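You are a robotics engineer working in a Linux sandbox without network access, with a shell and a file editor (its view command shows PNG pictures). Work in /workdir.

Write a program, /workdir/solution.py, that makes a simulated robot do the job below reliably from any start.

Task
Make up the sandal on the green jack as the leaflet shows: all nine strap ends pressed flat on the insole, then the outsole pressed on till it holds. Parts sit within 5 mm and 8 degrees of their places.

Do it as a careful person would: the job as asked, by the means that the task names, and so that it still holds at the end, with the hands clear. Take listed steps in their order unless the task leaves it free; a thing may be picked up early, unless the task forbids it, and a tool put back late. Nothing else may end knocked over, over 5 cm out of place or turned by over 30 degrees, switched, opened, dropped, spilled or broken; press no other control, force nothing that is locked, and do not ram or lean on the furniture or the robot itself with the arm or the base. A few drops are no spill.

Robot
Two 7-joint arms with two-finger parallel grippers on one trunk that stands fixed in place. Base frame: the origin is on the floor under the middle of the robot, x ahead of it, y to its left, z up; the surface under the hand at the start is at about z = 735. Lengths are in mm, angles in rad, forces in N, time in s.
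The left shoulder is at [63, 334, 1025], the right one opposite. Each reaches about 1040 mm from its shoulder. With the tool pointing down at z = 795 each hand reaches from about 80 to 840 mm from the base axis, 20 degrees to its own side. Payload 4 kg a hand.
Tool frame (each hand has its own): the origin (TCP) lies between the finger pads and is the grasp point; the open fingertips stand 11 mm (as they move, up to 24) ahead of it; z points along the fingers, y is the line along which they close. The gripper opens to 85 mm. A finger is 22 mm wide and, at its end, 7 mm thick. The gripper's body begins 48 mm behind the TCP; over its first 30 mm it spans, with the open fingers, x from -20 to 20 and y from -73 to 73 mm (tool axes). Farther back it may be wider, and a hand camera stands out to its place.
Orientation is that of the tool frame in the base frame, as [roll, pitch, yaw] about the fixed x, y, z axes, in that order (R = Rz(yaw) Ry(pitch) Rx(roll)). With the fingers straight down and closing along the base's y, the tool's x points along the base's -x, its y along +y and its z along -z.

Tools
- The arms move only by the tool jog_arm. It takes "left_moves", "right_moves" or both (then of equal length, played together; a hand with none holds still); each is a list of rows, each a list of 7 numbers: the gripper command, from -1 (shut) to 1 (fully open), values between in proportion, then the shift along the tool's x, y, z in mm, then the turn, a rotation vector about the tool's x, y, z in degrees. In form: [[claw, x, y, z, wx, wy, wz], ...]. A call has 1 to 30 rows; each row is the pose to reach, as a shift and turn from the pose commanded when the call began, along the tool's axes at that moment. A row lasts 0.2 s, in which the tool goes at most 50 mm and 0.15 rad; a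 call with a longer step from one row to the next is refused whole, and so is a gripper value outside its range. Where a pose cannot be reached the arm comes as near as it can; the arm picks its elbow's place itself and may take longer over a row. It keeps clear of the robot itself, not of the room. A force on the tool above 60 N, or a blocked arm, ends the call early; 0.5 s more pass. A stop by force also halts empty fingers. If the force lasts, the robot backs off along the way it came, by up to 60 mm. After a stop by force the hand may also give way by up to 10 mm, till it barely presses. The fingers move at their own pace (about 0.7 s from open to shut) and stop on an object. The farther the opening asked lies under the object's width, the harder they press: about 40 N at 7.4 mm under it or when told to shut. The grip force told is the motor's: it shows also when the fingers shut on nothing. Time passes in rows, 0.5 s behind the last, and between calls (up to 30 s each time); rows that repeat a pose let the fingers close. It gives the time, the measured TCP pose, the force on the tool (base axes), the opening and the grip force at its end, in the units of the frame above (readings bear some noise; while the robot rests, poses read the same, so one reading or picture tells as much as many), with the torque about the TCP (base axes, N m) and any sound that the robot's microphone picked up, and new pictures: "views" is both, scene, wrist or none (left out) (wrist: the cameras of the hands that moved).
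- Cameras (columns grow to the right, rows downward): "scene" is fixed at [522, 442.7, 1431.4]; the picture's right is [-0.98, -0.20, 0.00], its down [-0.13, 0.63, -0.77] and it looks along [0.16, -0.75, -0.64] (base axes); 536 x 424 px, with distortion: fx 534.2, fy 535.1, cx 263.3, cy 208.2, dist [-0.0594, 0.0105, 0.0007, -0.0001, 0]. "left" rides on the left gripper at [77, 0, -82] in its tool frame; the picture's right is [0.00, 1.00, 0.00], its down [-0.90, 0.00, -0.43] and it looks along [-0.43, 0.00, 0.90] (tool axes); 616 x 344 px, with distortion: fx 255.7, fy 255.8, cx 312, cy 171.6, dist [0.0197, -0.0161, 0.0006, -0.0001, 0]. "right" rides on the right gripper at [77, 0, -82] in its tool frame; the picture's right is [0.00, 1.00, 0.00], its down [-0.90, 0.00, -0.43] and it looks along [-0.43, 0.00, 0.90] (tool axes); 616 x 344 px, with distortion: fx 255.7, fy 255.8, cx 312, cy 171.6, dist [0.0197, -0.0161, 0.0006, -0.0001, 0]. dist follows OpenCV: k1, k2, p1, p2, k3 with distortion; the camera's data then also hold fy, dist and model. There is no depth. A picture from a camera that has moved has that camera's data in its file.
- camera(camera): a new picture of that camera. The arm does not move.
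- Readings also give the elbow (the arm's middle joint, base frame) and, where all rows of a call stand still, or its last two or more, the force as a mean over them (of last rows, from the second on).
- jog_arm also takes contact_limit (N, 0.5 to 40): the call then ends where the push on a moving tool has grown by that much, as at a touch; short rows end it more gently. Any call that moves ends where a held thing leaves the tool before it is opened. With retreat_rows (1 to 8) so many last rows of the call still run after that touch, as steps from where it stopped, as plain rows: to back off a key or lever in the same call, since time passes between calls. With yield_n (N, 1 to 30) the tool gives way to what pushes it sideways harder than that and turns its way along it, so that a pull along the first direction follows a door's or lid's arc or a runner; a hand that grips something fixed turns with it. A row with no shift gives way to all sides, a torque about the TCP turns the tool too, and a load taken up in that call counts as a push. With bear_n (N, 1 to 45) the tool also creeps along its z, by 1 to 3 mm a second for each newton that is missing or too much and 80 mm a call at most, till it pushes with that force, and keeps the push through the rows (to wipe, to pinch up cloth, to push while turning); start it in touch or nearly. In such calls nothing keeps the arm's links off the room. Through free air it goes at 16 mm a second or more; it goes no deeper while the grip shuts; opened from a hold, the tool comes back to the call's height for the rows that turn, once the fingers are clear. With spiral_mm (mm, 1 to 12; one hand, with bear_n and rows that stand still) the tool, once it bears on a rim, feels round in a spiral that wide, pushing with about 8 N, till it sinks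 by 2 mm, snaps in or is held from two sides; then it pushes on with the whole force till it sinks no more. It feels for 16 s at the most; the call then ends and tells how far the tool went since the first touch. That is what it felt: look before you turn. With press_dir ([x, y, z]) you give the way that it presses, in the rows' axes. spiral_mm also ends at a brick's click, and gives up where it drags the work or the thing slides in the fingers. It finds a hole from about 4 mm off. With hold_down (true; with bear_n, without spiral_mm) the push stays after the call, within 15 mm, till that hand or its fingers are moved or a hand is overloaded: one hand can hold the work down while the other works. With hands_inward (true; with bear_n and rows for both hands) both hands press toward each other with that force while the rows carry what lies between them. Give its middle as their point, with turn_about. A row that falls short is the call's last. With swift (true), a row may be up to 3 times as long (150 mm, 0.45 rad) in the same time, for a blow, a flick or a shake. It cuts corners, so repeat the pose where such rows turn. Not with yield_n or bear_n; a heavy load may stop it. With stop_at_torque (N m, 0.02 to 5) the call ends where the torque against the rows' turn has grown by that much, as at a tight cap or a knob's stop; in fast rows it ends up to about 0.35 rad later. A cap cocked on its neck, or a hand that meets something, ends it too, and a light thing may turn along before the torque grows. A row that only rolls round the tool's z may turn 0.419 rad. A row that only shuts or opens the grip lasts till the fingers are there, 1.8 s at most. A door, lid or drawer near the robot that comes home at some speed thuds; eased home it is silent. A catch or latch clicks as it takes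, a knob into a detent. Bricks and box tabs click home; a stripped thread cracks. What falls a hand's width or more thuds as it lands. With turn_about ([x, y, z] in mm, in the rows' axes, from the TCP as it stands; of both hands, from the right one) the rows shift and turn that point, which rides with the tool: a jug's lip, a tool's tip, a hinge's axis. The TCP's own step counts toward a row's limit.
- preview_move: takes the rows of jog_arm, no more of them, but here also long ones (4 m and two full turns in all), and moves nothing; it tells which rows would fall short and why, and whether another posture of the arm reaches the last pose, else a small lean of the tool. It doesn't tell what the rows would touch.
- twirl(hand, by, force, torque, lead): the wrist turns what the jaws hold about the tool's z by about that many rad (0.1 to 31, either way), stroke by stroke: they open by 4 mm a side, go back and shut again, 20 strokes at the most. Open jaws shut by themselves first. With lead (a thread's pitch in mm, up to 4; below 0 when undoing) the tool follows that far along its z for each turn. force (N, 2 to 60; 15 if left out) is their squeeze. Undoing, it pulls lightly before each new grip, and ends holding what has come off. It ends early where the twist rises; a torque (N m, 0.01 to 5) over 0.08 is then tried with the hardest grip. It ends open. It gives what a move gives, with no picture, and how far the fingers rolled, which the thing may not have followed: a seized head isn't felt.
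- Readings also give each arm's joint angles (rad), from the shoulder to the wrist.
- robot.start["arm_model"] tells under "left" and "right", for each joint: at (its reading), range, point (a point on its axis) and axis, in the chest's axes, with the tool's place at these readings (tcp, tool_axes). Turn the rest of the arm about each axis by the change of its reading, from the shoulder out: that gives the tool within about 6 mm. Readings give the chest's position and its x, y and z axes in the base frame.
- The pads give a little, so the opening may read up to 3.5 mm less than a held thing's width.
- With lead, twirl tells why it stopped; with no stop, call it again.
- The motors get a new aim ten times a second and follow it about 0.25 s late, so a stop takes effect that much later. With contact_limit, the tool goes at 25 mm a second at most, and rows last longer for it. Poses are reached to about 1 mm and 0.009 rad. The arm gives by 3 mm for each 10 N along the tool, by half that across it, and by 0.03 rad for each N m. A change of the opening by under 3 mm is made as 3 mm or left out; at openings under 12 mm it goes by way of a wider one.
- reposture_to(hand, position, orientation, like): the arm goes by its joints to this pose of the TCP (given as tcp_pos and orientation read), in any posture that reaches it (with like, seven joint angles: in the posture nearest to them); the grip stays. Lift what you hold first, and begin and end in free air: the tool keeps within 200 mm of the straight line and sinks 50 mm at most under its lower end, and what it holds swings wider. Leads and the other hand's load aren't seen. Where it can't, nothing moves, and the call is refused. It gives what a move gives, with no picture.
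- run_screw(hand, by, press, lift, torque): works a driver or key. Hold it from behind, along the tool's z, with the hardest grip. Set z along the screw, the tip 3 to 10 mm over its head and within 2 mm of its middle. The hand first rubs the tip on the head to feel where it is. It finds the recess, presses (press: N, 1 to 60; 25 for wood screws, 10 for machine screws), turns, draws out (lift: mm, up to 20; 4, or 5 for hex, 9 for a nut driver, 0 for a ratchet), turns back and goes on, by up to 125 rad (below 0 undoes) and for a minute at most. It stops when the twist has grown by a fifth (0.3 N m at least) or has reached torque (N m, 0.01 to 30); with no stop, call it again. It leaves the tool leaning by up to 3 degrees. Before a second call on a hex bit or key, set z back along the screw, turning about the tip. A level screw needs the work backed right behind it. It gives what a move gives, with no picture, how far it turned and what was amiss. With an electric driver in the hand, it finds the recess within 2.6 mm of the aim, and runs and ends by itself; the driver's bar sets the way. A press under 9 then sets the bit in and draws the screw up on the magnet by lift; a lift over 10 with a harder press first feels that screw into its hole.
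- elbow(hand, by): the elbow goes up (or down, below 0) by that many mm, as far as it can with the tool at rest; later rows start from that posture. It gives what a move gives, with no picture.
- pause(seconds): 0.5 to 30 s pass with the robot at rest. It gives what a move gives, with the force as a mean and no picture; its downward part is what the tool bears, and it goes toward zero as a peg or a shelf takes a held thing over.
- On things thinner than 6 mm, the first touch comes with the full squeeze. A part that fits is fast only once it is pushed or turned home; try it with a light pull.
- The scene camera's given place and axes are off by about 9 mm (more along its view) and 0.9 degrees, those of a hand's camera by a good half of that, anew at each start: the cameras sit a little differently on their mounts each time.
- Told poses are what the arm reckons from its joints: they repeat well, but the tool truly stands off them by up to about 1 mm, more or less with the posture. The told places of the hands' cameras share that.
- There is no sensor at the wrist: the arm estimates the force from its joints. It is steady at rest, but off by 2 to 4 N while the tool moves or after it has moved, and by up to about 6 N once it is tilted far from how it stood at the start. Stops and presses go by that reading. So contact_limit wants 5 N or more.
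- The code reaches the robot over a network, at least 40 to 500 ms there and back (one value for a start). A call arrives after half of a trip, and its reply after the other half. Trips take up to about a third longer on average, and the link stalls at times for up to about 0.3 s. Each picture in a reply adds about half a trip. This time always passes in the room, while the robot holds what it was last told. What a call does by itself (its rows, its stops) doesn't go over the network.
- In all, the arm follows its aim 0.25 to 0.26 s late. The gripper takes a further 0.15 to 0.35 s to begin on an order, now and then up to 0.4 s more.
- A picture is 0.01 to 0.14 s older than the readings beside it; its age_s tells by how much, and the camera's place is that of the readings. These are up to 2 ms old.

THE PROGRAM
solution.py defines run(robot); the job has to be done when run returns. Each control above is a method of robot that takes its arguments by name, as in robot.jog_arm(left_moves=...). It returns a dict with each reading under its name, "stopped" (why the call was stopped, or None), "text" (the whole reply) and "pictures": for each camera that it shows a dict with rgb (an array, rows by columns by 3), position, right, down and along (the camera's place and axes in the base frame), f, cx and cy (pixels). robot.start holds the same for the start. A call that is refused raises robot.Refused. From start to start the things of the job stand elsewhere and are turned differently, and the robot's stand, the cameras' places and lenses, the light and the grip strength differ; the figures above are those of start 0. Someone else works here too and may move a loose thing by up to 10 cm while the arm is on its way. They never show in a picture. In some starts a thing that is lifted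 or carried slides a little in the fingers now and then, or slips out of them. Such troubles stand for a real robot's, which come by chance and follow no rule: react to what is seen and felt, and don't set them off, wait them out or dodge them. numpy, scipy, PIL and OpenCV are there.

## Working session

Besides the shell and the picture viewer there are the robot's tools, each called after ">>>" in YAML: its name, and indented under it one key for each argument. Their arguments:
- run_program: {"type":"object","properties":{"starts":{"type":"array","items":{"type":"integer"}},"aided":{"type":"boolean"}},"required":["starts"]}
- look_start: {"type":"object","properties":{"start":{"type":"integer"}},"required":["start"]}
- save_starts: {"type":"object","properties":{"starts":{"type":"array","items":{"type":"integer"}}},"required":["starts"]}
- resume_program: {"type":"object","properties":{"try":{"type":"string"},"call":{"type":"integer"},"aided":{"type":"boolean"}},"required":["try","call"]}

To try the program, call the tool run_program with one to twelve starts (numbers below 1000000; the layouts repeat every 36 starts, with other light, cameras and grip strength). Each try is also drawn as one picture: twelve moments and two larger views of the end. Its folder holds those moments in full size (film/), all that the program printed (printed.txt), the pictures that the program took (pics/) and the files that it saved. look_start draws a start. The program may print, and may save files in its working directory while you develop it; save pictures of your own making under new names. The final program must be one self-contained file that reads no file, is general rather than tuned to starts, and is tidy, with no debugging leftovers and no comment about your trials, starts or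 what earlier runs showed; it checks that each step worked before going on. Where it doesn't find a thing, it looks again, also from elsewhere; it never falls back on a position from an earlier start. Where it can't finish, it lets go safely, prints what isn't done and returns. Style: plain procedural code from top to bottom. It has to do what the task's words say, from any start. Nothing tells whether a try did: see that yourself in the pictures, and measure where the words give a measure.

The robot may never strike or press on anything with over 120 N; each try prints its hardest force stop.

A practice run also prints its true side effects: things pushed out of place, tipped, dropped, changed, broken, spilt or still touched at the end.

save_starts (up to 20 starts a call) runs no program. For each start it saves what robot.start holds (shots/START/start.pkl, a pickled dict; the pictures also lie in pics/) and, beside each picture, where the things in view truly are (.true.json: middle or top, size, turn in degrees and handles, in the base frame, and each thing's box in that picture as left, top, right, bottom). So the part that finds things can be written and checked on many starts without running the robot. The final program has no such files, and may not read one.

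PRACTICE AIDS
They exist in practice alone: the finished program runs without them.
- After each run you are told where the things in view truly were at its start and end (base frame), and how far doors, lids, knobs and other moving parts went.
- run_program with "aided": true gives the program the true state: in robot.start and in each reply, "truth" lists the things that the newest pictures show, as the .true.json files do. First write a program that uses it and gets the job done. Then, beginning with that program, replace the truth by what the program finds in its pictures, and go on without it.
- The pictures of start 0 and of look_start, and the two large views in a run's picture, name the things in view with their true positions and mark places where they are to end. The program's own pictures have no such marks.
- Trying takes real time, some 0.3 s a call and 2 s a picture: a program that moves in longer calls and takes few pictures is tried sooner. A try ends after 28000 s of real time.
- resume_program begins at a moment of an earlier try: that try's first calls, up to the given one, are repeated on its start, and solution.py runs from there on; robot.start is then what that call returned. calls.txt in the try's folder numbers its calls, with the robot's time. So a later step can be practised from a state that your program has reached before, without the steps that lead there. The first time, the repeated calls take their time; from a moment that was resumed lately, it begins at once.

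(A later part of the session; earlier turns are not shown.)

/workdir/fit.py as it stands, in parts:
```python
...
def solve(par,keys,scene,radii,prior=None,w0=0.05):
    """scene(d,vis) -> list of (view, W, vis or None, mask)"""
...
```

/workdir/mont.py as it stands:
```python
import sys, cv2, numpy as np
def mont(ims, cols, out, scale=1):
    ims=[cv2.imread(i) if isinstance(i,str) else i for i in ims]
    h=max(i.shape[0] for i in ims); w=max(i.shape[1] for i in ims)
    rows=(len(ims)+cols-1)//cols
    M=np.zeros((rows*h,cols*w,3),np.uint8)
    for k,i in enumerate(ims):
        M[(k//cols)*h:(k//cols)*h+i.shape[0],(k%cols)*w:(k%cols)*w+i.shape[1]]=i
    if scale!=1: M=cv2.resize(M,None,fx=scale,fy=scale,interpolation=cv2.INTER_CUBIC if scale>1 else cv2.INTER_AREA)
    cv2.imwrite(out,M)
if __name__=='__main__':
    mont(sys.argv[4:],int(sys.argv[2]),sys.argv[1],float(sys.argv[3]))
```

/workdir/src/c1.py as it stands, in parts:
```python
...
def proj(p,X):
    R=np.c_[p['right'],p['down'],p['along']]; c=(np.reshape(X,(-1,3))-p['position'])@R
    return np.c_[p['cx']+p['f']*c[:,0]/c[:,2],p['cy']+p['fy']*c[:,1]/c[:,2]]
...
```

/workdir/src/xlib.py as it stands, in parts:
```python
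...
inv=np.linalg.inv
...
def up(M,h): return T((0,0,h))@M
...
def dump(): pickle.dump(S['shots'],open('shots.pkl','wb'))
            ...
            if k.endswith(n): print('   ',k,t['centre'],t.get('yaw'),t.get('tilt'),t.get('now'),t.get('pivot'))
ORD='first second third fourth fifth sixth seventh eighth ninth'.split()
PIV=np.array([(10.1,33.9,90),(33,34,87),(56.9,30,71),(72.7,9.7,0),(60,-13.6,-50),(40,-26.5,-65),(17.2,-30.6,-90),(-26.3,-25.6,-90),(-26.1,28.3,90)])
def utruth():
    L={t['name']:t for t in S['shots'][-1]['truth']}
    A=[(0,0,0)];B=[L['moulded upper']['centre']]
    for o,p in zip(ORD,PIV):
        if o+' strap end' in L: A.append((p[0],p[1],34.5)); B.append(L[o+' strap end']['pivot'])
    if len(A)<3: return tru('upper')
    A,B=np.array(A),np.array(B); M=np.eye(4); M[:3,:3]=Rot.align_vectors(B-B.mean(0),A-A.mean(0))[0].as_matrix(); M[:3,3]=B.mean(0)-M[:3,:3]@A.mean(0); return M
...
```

View /workdir/v/a.png

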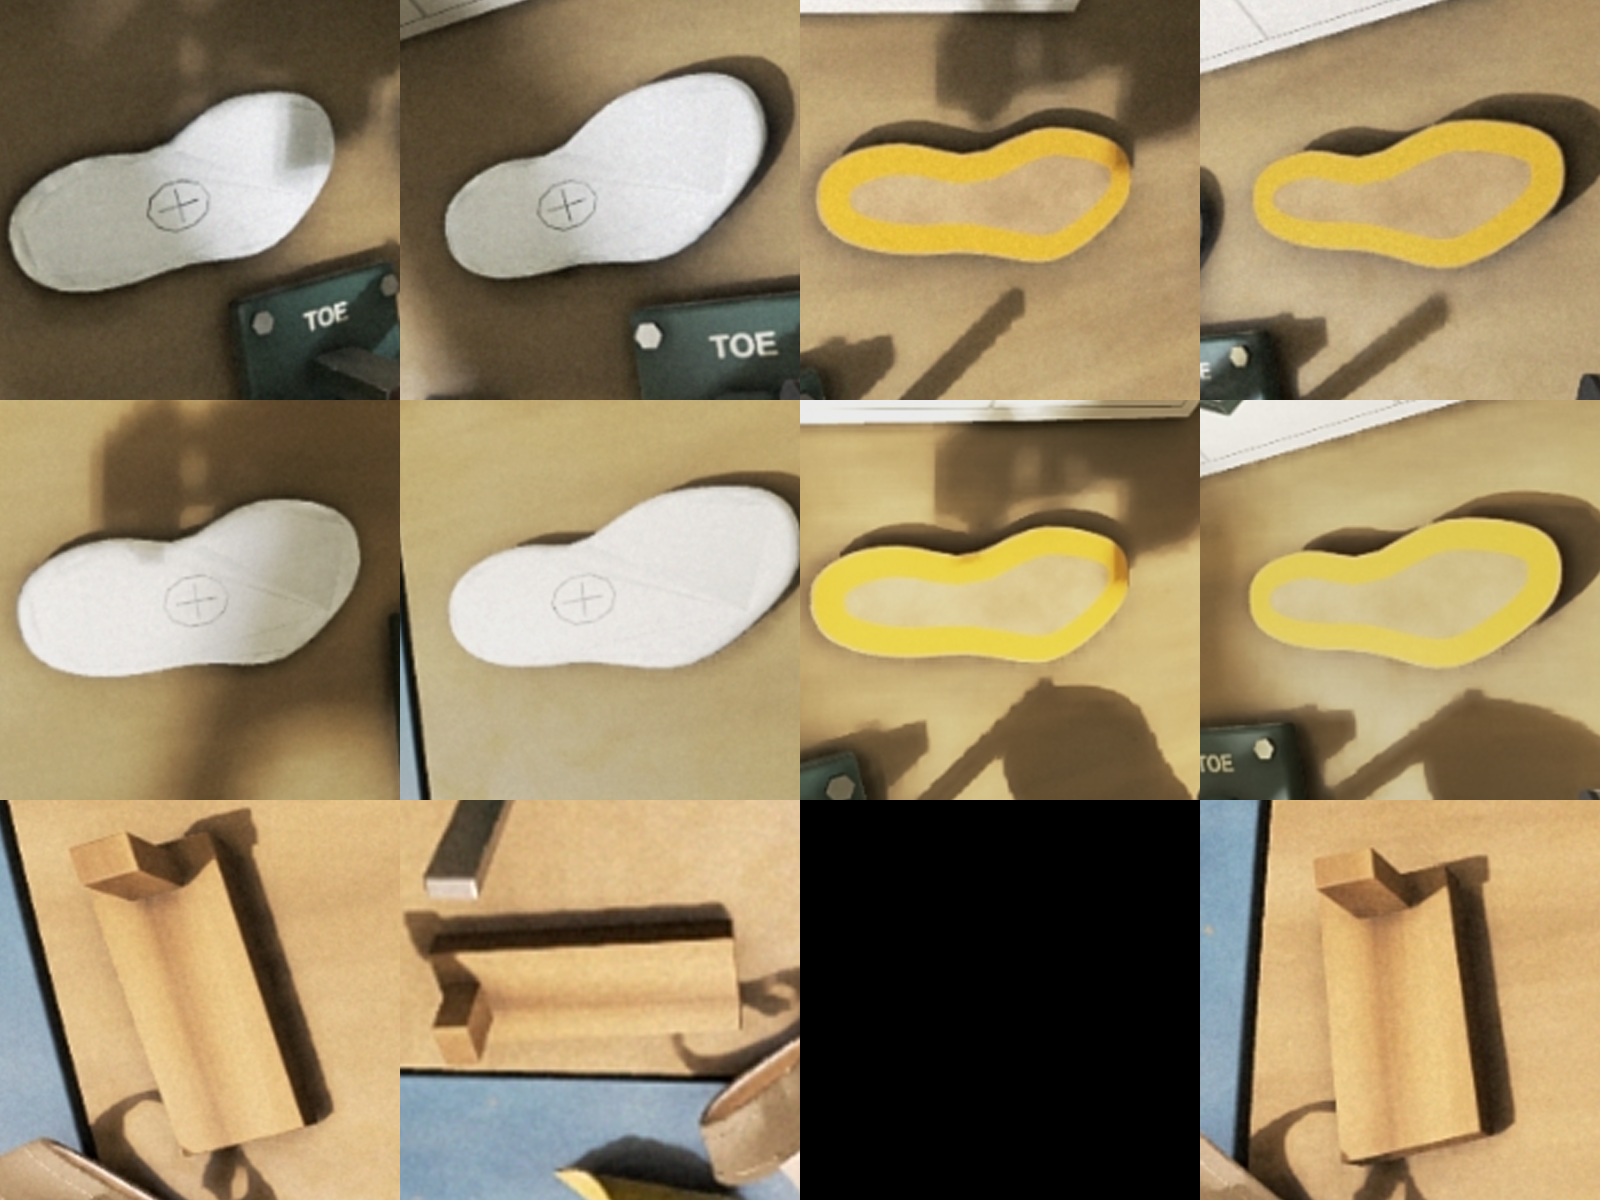

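```bash
mkdir -p /workdir/p && cd /workdir && cat > p/a_head.py <<'E'
"""Lasts a sandal on the jack: upper, last, insole, nine strap ends, outsole.

Parts are found by matching edge models in the hand cameras' pictures. Poses are 4 x 4
matrices in mm, angles are in degrees. A part's own frame lies at its middle, with x
toward the toe and z toward the sole.
"""
import cv2
import numpy as np
from numpy.linalg import inv, norm
from scipy.interpolate import CubicSpline, PchipInterpolator
from scipy.ndimage import distance_transform_edt
from scipy.spatial.transform import Rotation

TABLE = 735.0
HANDS = ("left", "right")
world = {}  # the robot, its last reading, and what has been seen so far


# ---------------------------------------------------------------------------- geometry

def frame(position=(0, 0, 0), angles=(0, 0, 0)):
    pose = np.eye(4)
    pose[:3, :3] = Rotation.from_euler("xyz", angles, degrees=True).as_matrix()
    pose[:3, 3] = position
    return pose


def twist(shift, turn):
    pose = frame(shift)
    pose[:3, :3] = Rotation.from_rotvec(turn, degrees=True).as_matrix()
    return pose


def turn_of(pose):
    return Rotation.from_matrix(pose[..., :3, :3]).as_rotvec(degrees=True)


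def pointing_down(position, yaw):
    return frame(position, (0, 180, yaw))


def raised(pose, height):
    return frame((0, 0, height)) @ pose


def backed(pose, distance):
    return pose @ frame((0, 0, -distance))


def apart(a, b):
    """Distance and angle between two poses."""
    return norm(a[:3, 3] - b[:3, 3]), norm(turn_of(inv(a) @ b))


def carry(pose, points):
    """Moves points; a direction in columns 3 to 5 is turned with them."""
    points = np.asarray(points, float)
    moved = points[..., :3] @ pose[:3, :3].T + pose[:3, 3]
    if points.shape[-1] == 3:
        return moved
    return np.concatenate([moved, points[..., 3:] @ pose[:3, :3].T], -1)


def unit(v):
    return v / (norm(v, axis=-1, keepdims=True) + 1e-9)


E
cat > p/b_shapes.py <<'E'
# ------------------------------------------------------------------------------ shapes
# A shape has edges (point and tangent), a skin (point and normal, for the outlines of
# round parts), a voxel grid of its material, and spots that show its colour.

JACK_BOXES = [
    (-88.4, 88.4, -43.7, 43.7, 0, 14), (-71.8, 16.3, -28.5, 28.5, 14, 49.8),
    (-44.4, -2.9, -29, -23.2, 49.8, 56.7), (-44.4, -2.9, 23.2, 29, 49.8, 56.7),
    (-68.5, -61, -17.8, 17.8, 49.8, 56.7), (41.3, 54.7, -11.6, 11.6, 14, 73.1),
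    (30.3, 41.9, -42.7, -36.3, 14, 105.4), (30.3, 41.9, 36.3, 42.7, 14, 105.4)]
JACK_BOLT = [80.2, 35.9, 17.7, 5.0]
REST_BOXES = [(-62.5, 62.5, -28, 28, -18, -6), (46.5, 62.5, -13, 13, -6, 18)]

# An outline is its heel x, its toe x, and 16 values of y round it from the toe on.
LAST_LEVELS = [-31.5, -14, 0, 12, 24, 31.5]
LAST_OUTLINES = [
    [-56.8, 2.9, -1.2, 7.1, 10.5, 11.6, 11.7, 10.9, 8.7, 4.8, -2.3, -9.1, -11.9, -12.9, -13.0, -12.9, -12.3, -9.3],
    [-63.5, 12.5, -0.3, 11.5, 16.3, 17.0, 16.8, 16.5, 14.0, 8.3, -1.8, -11.5, -16.5, -19.2, -20.5, -20.9, -18.6, -12.5],
    [-69.1, 35.2, 0.4, 14.1, 19.8, 21.2, 21.2, 20.6, 17.6, 11.2, -2.0, -15.2, -21.3, -24.1, -25.4, -25.5, -22.0, -14.0],
    [-72.5, 63.6, 5.3, 18.3, 25.2, 25.0, 16.2, 15.9, 16.4, 8.5, -3.1, -14.9, -22.7, -24.1, -27.1, -29.5, -21.5, -8.4],
    [-73.1, 70.4, 5.1, 18.9, 26.7, 27.5, 18.8, 18.5, 18.1, 9.3, -2.3, -13.5, -22.2, -24.8, -27.9, -30.0, -21.5, -8.7],
    [-69.9, 67.3, 4.5, 19.5, 24.3, 27.9, 18.9, 18.0, 17.8, 9.6, -2.8, -12.9, -19.2, -23.1, -25.7, -29.0, -20.4, -7.6]]
INSOLE_OUTLINE = [-71.5, 71.5, 7.6, 21.3, 27.7, 29.7, 20.7, 19.7, 20.0, 12.1, 0.8, -13.2, -21.8, -24.1, -26.8, -30.5, -20.2, -7.4]
INSOLE_RIM = [1.0, 12.6]
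OUTSOLE_OUTLINE = [-75.6, 75.8, 6.4, 21.7, 32.0, 36.0, 28.0, 24.7, 23.4, 15.5, 1.1, -15.9, -25.3, -27.8, -31.1, -34.5, -23.6, -8.4]
OUTSOLE_INSETS = [1.0, 0.0, 0.5, 3.0]
OUTSOLE_CROSS = [-12.0, 0.0, 13.0]

CUP_LEVELS = [-33.9, -22.4, -11.0]
CUP_RINGS = [
    [[5.2, 1.3], [1.6, 10.5], [-10.3, 17.1], [-26.9, 18.6], [-44.0, 16.3], [-56.2, 11.2],
     [-60.1, 1.6], [-56.4, -7.6], [-44.4, -13.5], [-27.4, -14.4], [-10.3, -13.5], [1.6, -7.7]],
    [[14.8, 1.6], [9.6, 13.8], [-5.9, 21.7], [-26.5, 23.2], [-46.7, 20.1], [-60.9, 12.2],
     [-66.2, 1.1], [-61.0, -9.5], [-46.5, -17.2], [-26.6, -21.4], [-5.9, -19.0], [9.6, -11.0]],
    [[18.3, 1.2], [12.9, 17.5], [-3.8, 27.0], [-26.5, 26.4], [-48.3, 26.0], [-65.6, 15.8],
     [-70.5, 1.8], [-66.3, -12.2], [-50.4, -22.6], [-26.6, -26.0], [-2.6, -23.9], [12.6, -14.5]]]
VAMP_RIM = [[-1.7, -27.3], [20.5, -30.2], [40.6, -26.1], [55.1, -18.1], [70.5, -2.9], [72.4, 10.2],
            [69.3, 22.7], [51.0, 32.3], [31.2, 34.6], [17.4, 33.5], [-2.6, 25.4]]
VAMP_REAR = [[3.0, -26.0, 3.8], [12.0, -20.5, 0.8], [25.0, -10.6, -2.9], [28.3, 2.0, -0.4],
             [24.9, 13.3, -1.9], [12.0, 23.1, -0.4], [2.2, 26.3, 4.1]]
VAMP_KEEL = [[45.3, 3.7, 1.3], [62.5, 8.5, 5.6]]
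VAMP_TOP, FOLD_Z = 17.0, 34.5
# Straps in the leaflet's order: x and y of the fold, outward heading, width, end's length, foot z.
STRAPS = [(10.1, 33.9, 90, 12.3, 14.3, 14.5), (33, 34, 87, 12.3, 14.3, 14.5), (56.9, 30, 71, 12.3, 14.3, 14.5),
          (72.7, 9.7, 0, 12.3, 14.3, 14.5), (60, -13.6, -50, 12.3, 14.3, 14.5), (40, -26.5, -65, 12.3, 14.3, 14.5),
          (17.2, -30.6, -90, 12.3, 14.3, 14.5), (-26.2, -25.3, -90, 14.4, 17.7, -13), (-26.1, 28, 90, 14.4, 17.7, -13)]


def line(a, b, spacing=3.0):
    a, b = np.array(a, float), np.array(b, float)
    n = max(1, round(norm(b - a) / spacing))
    return np.c_[a + np.outer((np.arange(n) + 0.5) / n, b - a), np.tile(unit(b - a), (n, 1))]


def curve(points, closed=True):
    along = np.roll(points, -1, 0) - np.roll(points, 1, 0) if closed else np.gradient(points, axis=0)
    return np.c_[points, unit(along)]


def spline(knots, n, closed=False):
    knots = np.array(knots, float)
    if closed:
        loop = np.concatenate([knots, knots[:1]])
        return CubicSpline(np.arange(len(loop)), loop, bc_type="periodic")(np.arange(n) * len(knots) / n)
    return CubicSpline(np.arange(len(knots)), knots)(np.linspace(0, len(knots) - 1, n))


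def circle(x, y, z, radius, n):
    a = np.arange(n) * 2 * np.pi / n
    return curve(np.c_[x + radius * np.cos(a), y + radius * np.sin(a), np.full(n, z)])


def outline(numbers, z, n):
    heel, toe = numbers[:2]
    x = (heel + toe) / 2 + (toe - heel) / 2 * np.cos(np.arange(n) * 2 * np.pi / n)
    return np.c_[x, spline(numbers[2:], n, True), np.full(n, z)]


def inset(points, by, closed=True):
    return points + by * np.cross((0, 0, 1), curve(points, closed)[:, 3:])


def skin_of(net):
    normals = unit(np.cross(np.gradient(net, axis=1), np.gradient(net, axis=0)))
    return np.concatenate([net, normals], -1).reshape(-1, 6)


def loft_fill(net):
    """Material inside a stack of outlines."""
    net = np.array([inset(ring, 0.8) for ring in net[1:-1]])
    across = np.roll(net[:, ::-1], 1, 1)
    return np.concatenate([net + (across - net) * u for u in np.linspace(0, 0.5, 40)]).reshape(-1, 3)


def box_edges(x0, x1, y0, y1, z0, z1):
    corners = [(x0, y0), (x1, y0), (x1, y1), (x0, y1), (x0, y0)]
    edges = [line((*a, z), (*b, z), 5) for a, b in zip(corners, corners[1:]) for z in (z0, z1)]
    return np.vstack(edges + [line((*a, z0), (*a, z1), 6) for a in corners[:4]])


def box_fill(*box):
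    steps = [np.arange(low + 0.7, high - 0.5, 0.9) for low, high in zip(box[::2], box[1::2])]
    return np.stack(np.meshgrid(*steps), -1).reshape(-1, 3)


def make_shape(edges, fill, skin=np.zeros((0, 6)), colour=None, spots=None):
    corner = fill.min(0) - 2
    cells = np.round(fill - corner).astype(int)
    grid = np.zeros(cells.max(0) + 3, bool)
    grid[tuple(cells.T)] = True
    return dict(edges=np.vstack(edges), skin=skin, grid=grid, corner=corner, colour=colour, spots=spots)


def jack_shape():
    x, y, z, radius = JACK_BOLT
    bolts = [circle(a * x, b * y, z, radius, 10) for a in (-1, 1) for b in (-1, 1)]
    spots = np.array([(x, y, 50 if x < 16 else 14) for x in (-50, -40, -10, 5, 62, 70) for y in (-16, 0, 16)])
    return make_shape([box_edges(*box) for box in JACK_BOXES] + bolts,
                      np.vstack([box_fill(*box) for box in JACK_BOXES]), colour="green", spots=spots)


def rest_shape():
    return make_shape([box_edges(*box) for box in REST_BOXES], np.vstack([box_fill(*box) for box in REST_BOXES]))


def last_shape():
    def net(n, levels):
        rings = [outline(numbers, z, n) for numbers, z in zip(LAST_OUTLINES, LAST_LEVELS)]
        return PchipInterpolator(LAST_LEVELS, rings)(np.linspace(LAST_LEVELS[0], LAST_LEVELS[-1], levels))

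    coarse = net(120, 30)
    return make_shape([curve(coarse[-1]), curve(coarse[0])[::3]], loft_fill(net(300, 75)), skin_of(coarse),
                      "wood", inset(coarse[-1], 8)[::5])


def insole_shape():
    top = outline(INSOLE_OUTLINE, 2, 90)
    return make_shape([curve(inset(top, by)) for by in INSOLE_RIM],
                      loft_fill([outline(INSOLE_OUTLINE, z, 300) for z in range(-2, 3)]),
                      colour="yellow", spots=inset(top, 6.5)[::3])


def outsole_shape():
    def net(n, levels):
        heights = np.linspace(-7, 7, levels)
        insets = PchipInterpolator([-7, -2, 3, 7], OUTSOLE_INSETS)(heights)
        return np.array([inset(outline(OUTSOLE_OUTLINE, z, n), by) for z, by in zip(heights, insets)])

    return make_shape([np.zeros((0, 6))], loft_fill(net(300, 17)), skin_of(net(120, 15)),
                      "white", inset(outline(OUTSOLE_OUTLINE, 7, 30), 9))


def strap_axes(strap):
    """Fold point, outward direction and crosswise direction of a strap."""
    x, y, heading = strap[:3]
    out = np.array([np.cos(np.radians(heading)), np.sin(np.radians(heading)), 0])
    return np.array([x, y, FOLD_Z]), out, np.cross((0, 0, 1), out)


def upper_shape(end_angle=125):
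    def cup(n, levels):
        return spline([np.c_[spline(ring, n, True), np.full(n, z)] for ring, z in zip(CUP_RINGS, CUP_LEVELS)], levels)

    def vamp(n, m):
        sides = spline(rim, 2 * n - 1)
        right, left = sides[:n, None], sides[::-1][:n, None]
        keel = spline([rear[4], *VAMP_KEEL, rim[5]], n)[:, None]
        u, middle = np.linspace(0, np.pi, m)[:, None], (right + left) / 2
        net = middle + (right - left) / 2 * np.cos(u) + (keel - middle) * np.sin(u) ** 0.8
        return (net + (spline(rear, m) - net[0]) * np.linspace(1, 0, n)[:, None, None] ** 3)[:-1]

    rim = np.c_[VAMP_RIM, np.full(len(VAMP_RIM), VAMP_TOP)]
    rear = np.vstack([rim[0], VAMP_REAR, rim[-1]])
    low, high = cup(72, 2)
    edges = [curve(high), curve(inset(high, 1.6)), curve(low)[::2], curve(inset(low, 1.6))[::2],
             curve(spline(rim, 60), False), curve(inset(spline(rim, 60), 1.9, False), False),
             curve(spline(rear, 30), False)]
    walls = np.vstack([skin_of(cup(400, 50)), skin_of(vamp(130, 200)[:, ::-1])])
    fill, spots = [walls[:, :3] - depth * walls[:, 3:] for depth in (0.7, 1.4)], []
    u, v = [a.reshape(-1, 1) for a in np.meshgrid(np.linspace(0, 1, 70), np.linspace(-0.9, 0.9, 22))]
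    for strap in STRAPS:
        fold, out, across = strap_axes(strap)
        half, foot = across * strap[3] / 2, np.array([*fold[:2], strap[5]])
        end = strap[4] * np.array([*(-out[:2] * np.cos(np.radians(end_angle))), np.sin(np.radians(end_angle))])
        edges += [line(p - half * k, p + half * k, 4) for p, k in ((foot, 1), (fold, 1), (fold + end, 0.7))]
        for side in (-half, half):
            edges += [line(foot + side, fold + side, 3.5), line(fold + side, fold + end + 0.7 * side, 2.5)]
        for thick in (-0.4 * out, 0.4 * out):
            fill += [foot + (fold - foot) * u + v * half + thick, fold + end * u + v * half * (1 - 0.3 * u) + thick]
        spots += [(foot + fold) / 2, (foot + 4 * fold) / 5]
    skin = np.vstack([skin_of(cup(120, 8)), skin_of(vamp(16, 40)[:, ::-1])])
    return make_shape(edges, np.vstack(fill), skin, "pale", np.array(spots))


E
cat > p/c_see.py <<'E'
# ------------------------------------------------------------------------------ seeing

def camera_pose(picture):
    pose = frame(picture["position"])
    axes = np.c_[picture["right"], picture["down"], picture["along"]]
    pose[:3, :3] = Rotation.from_matrix(axes).as_matrix()
    return pose


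def make_view(hand, picture, gap):
    lens = np.array([[picture["f"], 0, picture["cx"]], [0, picture.get("fy", picture["f"]), picture["cy"]], [0, 0, 1]])
    size = picture["rgb"].shape[1::-1]
    maps = cv2.initUndistortRectifyMap(lens, np.array(picture.get("dist", np.zeros(5))), None, lens, size, cv2.CV_32FC1)
    tone = cv2.GaussianBlur(12 * np.sqrt(picture["rgb"].astype(np.float32) + 4), (0, 0), 0.6)
    tone = cv2.remap(tone, *maps, cv2.INTER_CUBIC, borderMode=cv2.BORDER_REPLICATE)
    told = camera_pose(picture)
    return dict(hand=hand, lens=lens, tone=tone, told=told, tool=told @ inv(world["mount"][hand]), gap=gap)


def eye_of(view):
    return view["told"] @ world["mount_error"][view["hand"]]


def project(view, points):
    """Pixels of points in the base frame, and the points in the camera's frame."""
    local = carry(inv(eye_of(view)), points)
    depth = np.maximum(local[..., 2:], 1.0)
    return local[..., :2] / depth * view["lens"][[0, 1], [0, 1]] + view["lens"][:2, 2], local


def fingertip(gap):
    """How far the fingertips stand ahead of the TCP at an opening."""
    return np.interp(gap, [0, 14, 27, 42, 60, 72, 85], [24.0, 23.9, 23.2, 21.6, 18.6, 15.6, 11.4])


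def finger_boxes(gap):
    """Each finger's pad, its back and its link, as boxes in the tool frame."""
    y, z = gap / 2, fingertip(gap)
    boxes = [(-11, 11, y, y + 7.5, z - 38, z), (-13, 13, y + 2, y + 14, z - 50, z - 30),
             (-19, 19, y + 1, y + 30, z - 70, z - 43)]
    return boxes + [(x0, x1, -y1, -y0, z0, z1) for x0, x1, y0, y1, z0, z1 in boxes]


def open_pixels(view):
    """The pixels that no finger covers."""
    key = world["mount_error"][view["hand"]].tobytes()
    if view.get("key") != key:
        free = np.zeros(view["tone"].shape[:2], np.uint8)
        free[3:-3, 3:-3] = 1
        for box in finger_boxes(view["gap"]):
            corners = np.stack(np.meshgrid(box[:2], box[2:4], box[4:]), -1).reshape(-1, 3)
            hull = cv2.convexHull(project(view, carry(view["tool"], corners))[0].astype(np.int32))
            cv2.fillConvexPoly(free, hull, 0)
        margin = 3 if view["hand"] in world["jack"] else 16
        view.update(key=key, free=cv2.erode(free, np.ones((2 * margin + 1,) * 2, np.uint8)))
    return view["free"]


def sample(image, pixels, method=cv2.INTER_LINEAR):
    pixels = np.asarray(pixels, np.float32)
    if pixels.ndim == 2:
        return sample(image, pixels[None], method)[0]
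    return cv2.remap(image, pixels, None, method, borderMode=cv2.BORDER_CONSTANT)


def in_sight(points, eye, things):
    """Which points the eye sees past the things, given as (shape, pose)."""
    seen, toward = np.ones(len(points), bool), unit(eye - points)
    steps = np.r_[np.arange(2.6, 90, 1.1), np.arange(90, 150, 2.0)].astype(np.float32)[:, None]
    for shape, pose in things:
        rays = carry(inv(pose), np.c_[points, toward][seen]).astype(np.float32)
        cells = (rays[:, None, :3] + (0.5 - shape["corner"]).astype(np.float32) + rays[:, None, 3:] * steps).astype(np.int32)
        index = np.ravel_multi_index(tuple(np.moveaxis(cells, -1, 0)), shape["grid"].shape, mode="clip")
        seen[seen] = ~shape["grid"].ravel()[index].any(1)
    return seen


def edges_seen(shape, pose, eye, others=()):
    """The shape's edges and outline as an eye sees them, in the shape's own frame."""
    skin = shape["skin"]
    toward = unit(carry(inv(pose), eye) - skin[:, :3])
    grazing = abs((skin[:, 3:] * toward).sum(1)) < 0.04
    edges = np.vstack([shape["edges"], np.c_[skin[:, :3], unit(np.cross(skin[:, 3:], toward))][grazing]])
    return edges[in_sight(carry(pose, edges[:, :3]), eye, [(shape, pose), *others])]


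def edge_field(tone, blur):
    """Edge strength and direction; the angle is doubled, so both senses count alike."""
    dx, dy = [cv2.Sobel(tone, cv2.CV_32F, *order, scale=1 / 8) for order in ((1, 0), (0, 1))]
    field = np.dstack([(dx * dx - dy * dy).sum(2), 2 * (dx * dy).sum(2)])
    field /= (dx * dx + dy * dy).sum(2)[..., None] + 12
    return cv2.GaussianBlur(field, (0, 0), blur)


def edge_pixels(view, edges, masked=True):
    """Which edges show in the view, with their pixels and normals there."""
    pixels, local = project(view, edges[:, :3])
    along = project(view, edges[:, :3] + edges[:, 3:])[0] - pixels
    shown = (local[:, 2] > 30) & (norm(along, axis=1) * local[:, 2] > 0.25 * view["lens"][0, 0])
    free = open_pixels(view) if masked else np.ones(view["tone"].shape[:2], np.uint8)
    if len(edges):
        shown &= sample(free, pixels, cv2.INTER_NEAREST) > 0
    return shown, pixels[shown], unit(along[shown, ::-1] * (1, -1))


def doubled(normals):
    return np.c_[normals[:, 0] ** 2 - normals[:, 1] ** 2, 2 * normals[:, 0] * normals[:, 1]]


def best_shift(view, pixels, normals, reach):
    """The shift of at most reach pixels that lays the edges best on the picture's."""
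    steps = np.arange(-reach, reach + 0.1, 1.5)
    shifts = np.stack(np.meshgrid(steps, steps), -1).reshape(-1, 2)
    if "field" not in view:
        view["field"] = edge_field(view["tone"], 1.3)
    score = (sample(view["field"], pixels + shifts[:, None]) * doubled(normals)).sum((1, 2))
    return shifts[(score * (1 - 0.1 * norm(shifts, axis=1) / reach)).argmax()]


def nearest_edges(view, pixels, normals, reach):
    """For each pixel the offset along its normal to an edge of the picture, and a weight."""
    steps = np.arange(-reach - 1, reach + 1.01, 0.5)
    lines = pixels[:, None] + normals[:, None] * steps[:, None]
    sideways = normals[:, None, ::-1] * (1, -1)
    profile = sum(sample(view["tone"], lines + k * sideways, cv2.INTER_CUBIC) for k in (-1.2, 0, 1.2)) / 3
    slope = norm(profile[:, 2:] - profile[:, :-2], axis=2)
    before, here, after, steps = slope[:, :-2], slope[:, 1:-1], slope[:, 2:], steps[2:-2]
    score = np.where((here >= before) & (here > after), np.minimum(here, 25), 0) * np.exp(-(steps / reach) ** 2)
    best = np.arange(len(pixels)), score.argmax(1)
    bend = np.minimum(before[best] - 2 * here[best] + after[best], -1e-6)
    weight = np.clip((here[best] - 1.5) / 8, 0, 1) * (score[best] > 0)
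    return np.where(weight > 0, steps[best[1]] + 0.25 * (before[best] - after[best]) / bend, 0), weight


def edge_equations(view, edges, reach, shift=0, masked=True):
    """Offsets (pixels) from edges in the base frame to the picture's, their weights, and
    how each offset answers to a move of its point, in the base frame."""
    shown, pixels, normals = edge_pixels(view, edges, masked)
    if len(pixels) < 8:
        return np.zeros(len(edges), bool), np.zeros(0), np.zeros(0), np.zeros((0, 3))
    start = best_shift(view, pixels, normals, shift) if shift else np.zeros(2)
    offset, weight = nearest_edges(view, pixels + start, normals, reach)
    weight /= 1 + (offset / max(0.5, reach / 3)) ** 2
    local = project(view, edges[shown, :3])[1]
    pull = normals * view["lens"][[0, 1], [0, 1]] / local[:, 2:]
    pull = np.c_[pull, -(pull * local[:, :2]).sum(1) / local[:, 2]]
    return shown, offset + normals @ start, weight, pull @ eye_of(view)[:3, :3].T


def twist_rows(points, pull, pose):
    """How the offsets answer to a small shift and turn of the points, along the axes of pose."""
    return np.c_[pull @ pose[:3, :3], np.radians(np.cross(points - pose[:3, 3], pull)) @ pose[:3, :3]]


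FREE = (20, 20, 20, 20, 20, 20)
LEVEL = (20, 20, 0.01, 0.005, 0.005, 20)
COARSE = (6, 6, 4, 4, 3, 3, 2, 2, 1.5)
FINE = (3, 3, 2, 2, 1.5, 1.5)


def refine(shape, pose, views, slack=FREE, reaches=COARSE, others=(), shift=0):
    """Moves the pose till the shape's edges lie on the pictures' edges. slack tells how
    far it may go along and about its own axes."""
    stiffness, gone = np.diag(1 / np.square(slack)), np.zeros(6)
    for k, reach in enumerate(reaches):
        if k % 3 == 0:
            seen = [edges_seen(shape, pose, eye_of(view)[:3, 3], others) for view in views]
        left, right = stiffness.copy(), -stiffness @ gone
        for view, edges in zip(views, seen):
            edges = carry(pose, edges)
            shown, offset, weight, pull = edge_equations(view, edges, reach, shift if k == 0 else 0)
            rows = twist_rows(edges[shown, :3], pull, pose)
            left += rows.T * weight @ rows
            right += rows.T * weight @ offset
        step = np.linalg.solve(left, right)
        gone += step
        pose = pose @ twist(step[:3], step[3:])
    return pose


def colour_share(colour, tone):
    """How well pixels suit a colour, from 0 to 1, whatever the light's strength."""
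    red, green, blue = np.moveaxis(np.log(np.maximum(tone, 20)) * 2, -1, 0)
    warm, lemon = red - green, green - blue
    fits = {"green": np.minimum(0.02 - warm, lemon + 0.15) / 0.08,
            "yellow": np.minimum(lemon - 0.55, 0.5 - warm) / 0.15,
            "white": np.minimum(0.3 - abs(red - blue), 0.15 - abs(warm)) / 0.08,
            "pale": np.minimum(0.6 - abs(red - blue), warm + 0.08) / 0.15,
            "wood": np.minimum(lemon - 0.15, 0.55 - warm) / 0.1}
    return np.clip(fits[colour], 0, 1)


def agreement(shape, pose, views, others=()):
    """How well the pictures bear out the shape at this pose, from 0 to 1."""
    hits, colours = [], []
    for view in views:
        edges = carry(pose, edges_seen(shape, pose, eye_of(view)[:3, 3], others))
        _, pixels, normals = edge_pixels(view, edges)
        if len(pixels) < 8:
            continue
        offset, weight = nearest_edges(view, pixels, normals, 2)
        if "sharp" not in view:
            view["sharp"] = edge_field(view["tone"], 0.6)
        aligned = (unit(sample(view["sharp"], pixels)) * doubled(normals)).sum(1)
        hits += list(np.minimum(3 * weight, 1) * np.exp(-(offset / 1.2) ** 2) * np.clip(aligned, 0, 1))
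        if shape["colour"]:
            spots = project(view, carry(pose, shape["spots"]))[0]
            free = sample(open_pixels(view), spots, cv2.INTER_NEAREST) > 0
            colours += list(colour_share(shape["colour"], sample(view["tone"], spots))[free])
    tint = min(1.0, 0.2 + 1.6 * np.mean(colours)) if colours else 1.0
    return sum(hits) / (len(hits) + 20) * tint


def hunt(shape, views, lies, middle, reach, cell, count):
    """Likely poses of the shape within reach (x, y) of middle, at any yaw, in any of the
    lies (poses without x, y and yaw). The pictures are laid onto a stack of level planes,
    where the edges that all views agree on add up."""
    half = np.ceil(np.divide(reach, cell)).astype(int)
    rim, layer = int(100 / cell), 2 * cell
    xs, ys = [middle[k] + cell * np.arange(-half[k] - rim, half[k] + rim + 1) for k in (0, 1)]
    ground = np.stack(np.meshgrid(xs, ys), -1)
    templates = []
    for lie in lies:
        edges = carry(lie, edges_seen(shape, lie, lie[:3, 3] + (0, 0, 400)))
        edges = edges[abs(edges[:, 5]) < 0.75]
        templates.append(edges[::1 + len(edges) // 220])
    heights = np.concatenate([edges[:, 2] for edges in templates])
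    bins = np.arange(8) * np.pi / 4
    planes = np.zeros((round(np.ptp(heights) / layer) + 1, 8, len(ys), len(xs)), np.int8)
    for k in np.unique(np.round((heights - heights.min()) / layer).astype(int)):
        points = np.dstack([ground, np.full(ground.shape[:2], heights.min() + k * layer)])
        total, votes = 0, 0.7
        for view in views:
            pixels, local = project(view, points)
            free = cv2.erode(sample(open_pixels(view), pixels, cv2.INTER_NEAREST), np.ones((3, 3), np.uint8))
            weight = free * unit(local)[..., 2].astype(np.float32)
            total = total + edge_field(sample(view["tone"], pixels), 0.8) * weight[..., None]
            votes = votes + weight
        planes[k] = np.moveaxis(total / votes[..., None] @ [np.cos(bins), np.sin(bins)] * 125, -1, 0)
    windows = np.lib.stride_tricks.sliding_window_view(planes, (2 * half[1] + 1, 2 * half[0] + 1), (2, 3))
    found = []
    for lie, template in zip(lies, templates):
        level = np.round((template[:, 2] - heights.min()) / layer).astype(int)
        for yaw in np.arange(0, 360, 2 * cell):
            turn = frame(angles=(0, 0, yaw))
            edges = carry(turn, template)
            direction = np.round(np.arctan2(edges[:, 3], -edges[:, 4]) * 8 / np.pi).astype(int) % 8
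            column, row = (np.round(edges[:, :2] / cell).astype(int) + rim).T
            score = windows[level, direction, row, column].sum(0, dtype=np.int16) / (len(edges) + 20)
            for _ in range(3):
                row, column = np.unravel_index(score.argmax(), score.shape)
                found.append((score[row, column], xs[column + rim], ys[row + rim], turn @ lie))
                score[max(0, row - 8):row + 9, max(0, column - 8):column + 9] = -1
    poses = []
    for _, x, y, pose in sorted(found, key=lambda hit: -hit[0])[:1500]:
        pose = frame((x, y, 0)) @ pose
        if not any(norm(pose[:3, 3] - other[:3, 3]) < 10 and apart(pose, other)[1] < 20 for other in poses):
            poses.append(pose)
        if len(poses) == count:
            break
    return poses


def finger_edges():
    """Edges of the wide open fingers in the tool frame."""
    edges = []
    for s in (-1, 1):
        edges += [line((11, s * 49.3, -24), (11, s * 49.3, -8)), line((-11, s * 42.7, -24), (-11, s * 42.7, 4)),
                  line((-5, s * 42.7, 11.4), (5, s * 42.7, 11.4)), line((11, s * 44.2, -24), (11, s * 44.2, 4), 5)]
    return np.vstack(edges)


def calibrate(hand, jack, views):
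    """Fits the jack's pose and the way the hand's camera sits on its mount, from views of
    the jack and of the hand's own fingers."""
    shape, fingers = world["shapes"]["jack"], finger_edges()
    stiffness = np.diag(1 / np.square([*LEVEL, 10, 10, 10, 2, 2, 2]))
    for k, (reach, shift) in enumerate([(4, 14), (4, 14), (4, 8), (4, 0), (3, 0), (3, 0), (2, 0), (2, 0), (1.5, 0), (1.5, 0)]):
        left, right = stiffness.copy(), np.zeros(12)
        for view in views:
            eye = eye_of(view)
            sets = [(carry(jack, edges_seen(shape, jack, eye[:3, 3])), True)]
            sets += [(carry(view["tool"], fingers), False)] if k > 4 else []
            for edges, on_jack in sets:
                shown, offset, weight, pull = edge_equations(view, edges, reach + (not on_jack), shift, on_jack)
                points = edges[shown, :3]
                rows = np.c_[twist_rows(points, pull, jack) * on_jack, -twist_rows(points, pull, eye)]
                left += rows.T * weight @ rows
                right += rows.T * weight @ offset
        step = np.linalg.solve(left, right)
        jack = jack @ twist(step[:3], step[3:6])
        world["mount_error"][hand] = world["mount_error"][hand] @ twist(step[6:9], step[9:])
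    return jack


E
cat > off.py <<'E'
import glob,pickle,time,sys,os
for f in sorted(glob.glob('/workdir/p/[a-c]_*.py')): exec(compile(open(f).read(),f,'exec'))
from mont import mont
np.set_printoptions(precision=1,suppress=True,linewidth=170)
def six(M): return np.r_[M[:3,3],Rotation.from_matrix(M[:3,:3]).as_euler('xyz',degrees=True)]
def shapes(): world['shapes']=dict(jack=jack_shape(),upper=upper_shape(),last=last_shape(),insole=insole_shape(),outsole=outsole_shape(),rest=rest_shape())
RUNS=['019_start0','019_start5']+['020_start%d'%s for s in (1,4,9,16,20,23,31,32,34,10)]
NAMES=dict(upper='moulded upper',last='drilled last',insole='cemented insole',outsole='filled outsole',rest='toe rest')
ORD='first second third fourth fifth sixth seventh eighth ninth'.split()
def true_pose(T,n):
    t=T[NAMES[n]]; M=frame(t['centre'],(0,0,t['yaw']))
    if n=='upper' and t['tilt']:
        A=[(0,0,0)];B=[t['centre']]
        for o,s in zip(ORD,STRAPS):
            if o+' strap end' in T: A.append((s[0],s[1],34.5)); B.append(T[o+' strap end']['pivot'])
        A,B=np.array(A),np.array(B); M[:3,:3]=Rotation.align_vectors(B-B.mean(0),A-A.mean(0))[0].as_matrix(); M[:3,3]=B.mean(0)-M[:3,:3]@A.mean(0)
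    return M
def load(r,cal=True):
    S=pickle.load(open(f'/workdir/runs/{r}/shots.pkl','rb')); T=S.pop()
    world['mount']={p['hand']:inv(p['tcp'])@camera_pose(p) for p in S[:3] if p['hand']!='scene'}
    world['mount_error']={h:np.eye(4) for h in HANDS}; world['jack']={}
    if cal: world['mount_error'],world['jack']=pickle.load(open(f'/workdir/runs/{r}/cal.pkl','rb'))
    V=[dict(make_view(p['hand'],p,p['gap']),tag=p['tag']) for p in S[3:]]
    V=[v for v,w in zip(V,V[1:]+[None]) if w is None or apart(v['told'],w['told'])[0]>20]
    return V,T
def draw(view,things,C,half,out=450,lab='',others=(),dots=True):
    uv,l=project(view,np.array(C,float)); r=half*256/l[2]; s=out/(2*r); M=np.array([[s,0,out/2-s*uv[0]],[0,s,out/2-s*uv[1]]])
    im=cv2.warpAffine(view['tone'][:,:,::-1].copy(),M,(out,out),flags=cv2.INTER_CUBIC); im=(np.maximum(im,0)/12)**2-4; im=np.maximum(im,0)
    im=np.clip(255*(im/(np.percentile(im,99.5)+1))**.8,0,255).astype(np.uint8)
    fr=cv2.warpAffine(open_pixels(view),M,(out,out)); im[fr==0,0]=120
    for sh,P in things if dots else ():
        for u in edge_pixels(view,carry(P,edges_seen(sh,P,eye_of(view)[:3,3],others)))[1]*s+M[:,2]:
            if abs(u).max()<3000: cv2.circle(im,(int(u[0]*16),int(u[1]*16)),13,(255,0,255),-1,cv2.LINE_AA,4)
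    cv2.putText(im,str(lab),(5,22),0,.7,(0,0,255),2); return im
shapes()
E
cat > t.py <<'E'
from off import *
ims=[]
for r in RUNS:
    V,T=load(r,False); sh=world['shapes']['jack']; t=time.time()
    sv=[v for v in V if v['tag']=='survey']
    C=hunt(sh,sv,[frame((0,0,TABLE))],(650,-100),(250,300),3,6); t1=time.time()-t
    sc=[agreement(sh,refine(sh,c,sv,LEVEL,FINE),sv) for c in C]; J=C[int(np.argmax(sc))]
    print(r,six(J)[[0,1,5]],np.array(sc)*100,round(t1,1))
    for h in HANDS:
        vs=[v for v in V if v['tag']=='jack' and v['hand']==h]; t=time.time()
        world['jack'][h]=calibrate(h,J,vs); print('   ',h,six(world['jack'][h])[[0,1,5]],six(world['mount_error'][h]),[round(float(agreement(sh,world['jack'][h],[v])),2) for v in vs],round(time.time()-t,1))
    pickle.dump((world['mount_error'],world['jack']),open(f'runs/{r}/cal.pkl','wb'))
E
export OMP_NUM_THREADS=1 OPENBLAS_NUM_THREADS=1; time python t.py
```

```text
019_start0 [ 653. -217.   -6.] [33.2 20.7  5.9 18.3  4.4  3.6] 1.1
    left [ 653.3 -213.2   -6.2] [ 6.1 -1.6 -8.6  0.   0.1 -0.1] [0.67, 0.65, 0.68, 0.71] 0.6
    right [ 653.  -212.6   -6.1] [-0.4 -0.5  8.3  0.3 -0.7 -0. ] [0.63, 0.62, 0.6, 0.62] 0.7
019_start5 [ 611. -202.    0.] [36.2 29.7 25.4 22.2 20.4  4.8] 1.0
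    left [ 605.4 -205.3   -2.7] [-2.   3.4 -2.3  1.4  0.1 -0.1] [0.56, 0.5, 0.58, 0.58] 0.8
    right [ 607.6 -204.5   -3.3] [ 0.1  0.8  8.6 -0.2  0.2  0.1] [0.58, 0.63, 0.65, 0.64] 0.8
020_start1 [ 623. -127.    0.] [32.2 25.1 25.6 23.3 22.3  3.2] 0.8
    left [ 620.5 -122.8    2.1] [-0.1  1.8  7.8 -0.3  0.2 -0.3] [0.69, 0.63, 0.65, 0.64] 0.5
    right [ 619.8 -122.8    2.2] [ 0.7 -3.2 -3.6  0.7 -0.2  0.3] [0.63, 0.63, 0.64, 0.6] 0.5
020_start4 [ 665. -127.    0.] [37.8 24.8 22.5  4.6 23.5  4.2] 1.0
    left [ 664.  -122.9    1.1] [ 0.8 -1.7  3.9  0.1  0.   0.1] [0.61, 0.65, 0.6, 0.64] 0.6
    right [ 664.2 -123.     1.2] [-2.2 -0.   8.2 -0.2 -0.7  0.2] [0.53, 0.55, 0.51, 0.54] 0.5
020_start9 [ 620. -214.    6.] [33.1 26.6 23.8 24.9  3.7  3.1] 0.8
    left [ 619.  -214.4   13. ] [ 1.3  1.3 -0.   1.   0.9 -2.9] [0.43, 0.37, 0.41, 0.53] 0.5
    right [ 616.5 -214.5   10.2] [ 3.5  2.1  0.2 -0.   0.1 -0.1] [0.63, 0.62, 0.65, 0.6] 0.5
020_start16 [614. -61.   6.] [43.6 24.7  3.1 22.1 21.9  3.8] 0.8
    left [612.1 -64.5   7.5] [ 3.3 -2.8  6.7 -0.3  0.   0.3] [0.67, 0.7, 0.69, 0.67] 0.5
    right [612.1 -64.2   7.2] [ 1.4 -0.1 -0.8 -0.1  0.4 -0. ] [0.6, 0.57, 0.53, 0.4] 0.5
020_start20 [ 641. -307.   -6.] [31.  26.1 21.7  3.3  3.2  3.3] 0.8
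    left [ 635.4 -305.8   -8.5] [ 5.7  3.6  4.5  0.4 -0.4 -0.5] [0.64, 0.69, 0.57, 0.63] 0.5
    right [ 635.8 -306.5   -8.5] [ 2.7  0.6  9.4 -0.4 -0.2 -0.5] [0.58, 0.61, 0.52, 0.64] 0.5
020_start23 [ 662. -148.    6.] [34.4 24.9 23.1 21.5 20.5  4.2] 0.7
    left [ 658.2 -148.1    8.9] [-3.7  1.4  8.4 -0.1  0.1  0.2] [0.68, 0.63, 0.66, 0.63] 0.5
    right [ 658.2 -147.6    9.1] [ 6.8 -1.4  1.2 -0.5 -0.4 -0.1] [0.65, 0.62, 0.62, 0.67] 0.5
020_start31 [ 632. -199.   -6.] [34.4 20.5 21.  24.2  2.8  3.3] 0.7
    left [ 626.5 -206.3   -4. ] [ 1.1 -6.7 12.7 -0.4 -0.3  0.9] [0.64, 0.64, 0.66, 0.66] 0.5
    right [ 625.9 -205.8   -3.8] [ 5.2  4.9  4.5 -0.1  0.4  0.2] [0.57, 0.54, 0.54, 0.56] 0.5
020_start32 [743.  56.  30.] [48.6 22.  21.3 28.8  2.4  3. ] 0.7
    left [746.   54.4  30.6] [-0.7 -4.9  1.9 -0.4  0.2  0.2] [0.68, 0.64, 0.53, 0.58] 0.4
    right [748.   54.7  30.5] [-0.9 -0.1 15.2 -0.4  0.3  0.2] [0.59, 0.58, 0.46, 0.53] 0.4
020_start34 [ 665. -241.   -6.] [51.  23.8  8.6  7.8 18.4 10.1] 0.6
    left [ 659.3 -239.1   -8.7] [ 1.8  3.9  2.  -0.3 -0.3 -0. ] [0.59, 0.57, 0.53, 0.6] 0.4
    right [ 659.2 -239.2   -8.7] [-2.2  3.   2.1 -0.6  0.1 -0.2] [0.62, 0.58, 0.52, 0.6] 0.4
020_start10 [ 623. -160.    6.] [37.4 24.2 10.7 12.9 18.5 18.7] 0.6
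    left [ 622.8 -157.4    3.8] [-6.1 -0.2 -4.3 -0.1  0.3 -0.4] [0.64, 0.68, 0.67, 0.66] 0.5
    right [ 622.7 -157.9    3.7] [-1.7 -1.1 -6.9 -0.2 -0.5 -0. ] [0.59, 0.57, 0.61, 0.58] 0.5
real	0m39.714s
user	0m39.583s
sys	0m0.965s
```

```bash
cd /workdir && cat > t.py <<'E'
from off import *
ims=[]
for r in [RUNS[i] for i in (0,1,4,8)]:
    V,T=load(r)
    for h in HANDS:
        vs=[v for v in V if v['hand']==h and v['tag'] in ('jack','survey')]
        v=dict(vs[0],tone=np.mean([v['tone'] for v in vs],0))
        im=np.clip((v['tone'][:,:,::-1]-20)*2,0,255).astype(np.uint8); s=2.6
        im=cv2.resize(im,None,fx=s,fy=s,interpolation=cv2.INTER_CUBIC)
        for u in (project(v,carry(v['tool'],finger_edges()[:,:3]))[0]+.5)*s-.5: cv2.circle(im,(int(u[0]*16),int(u[1]*16)),20,(255,0,255),-1,cv2.LINE_AA,4)
        world['jack'][h]=1; fr=cv2.resize(open_pixels(v),None,fx=s,fy=s); im[cv2.Canny(fr*255,50,100)>0]=(0,255,0)
        ims.append(np.hstack([im[520:,200:640],im[520:,-620:-180]]))
mont(ims,2,'v/a.png')
E
export OMP_NUM_THREADS=1 OPENBLAS_NUM_THREADS=1; time python t.py
```

```text
real	0m2.254s
user	0m2.011s
sys	0m0.508s
```

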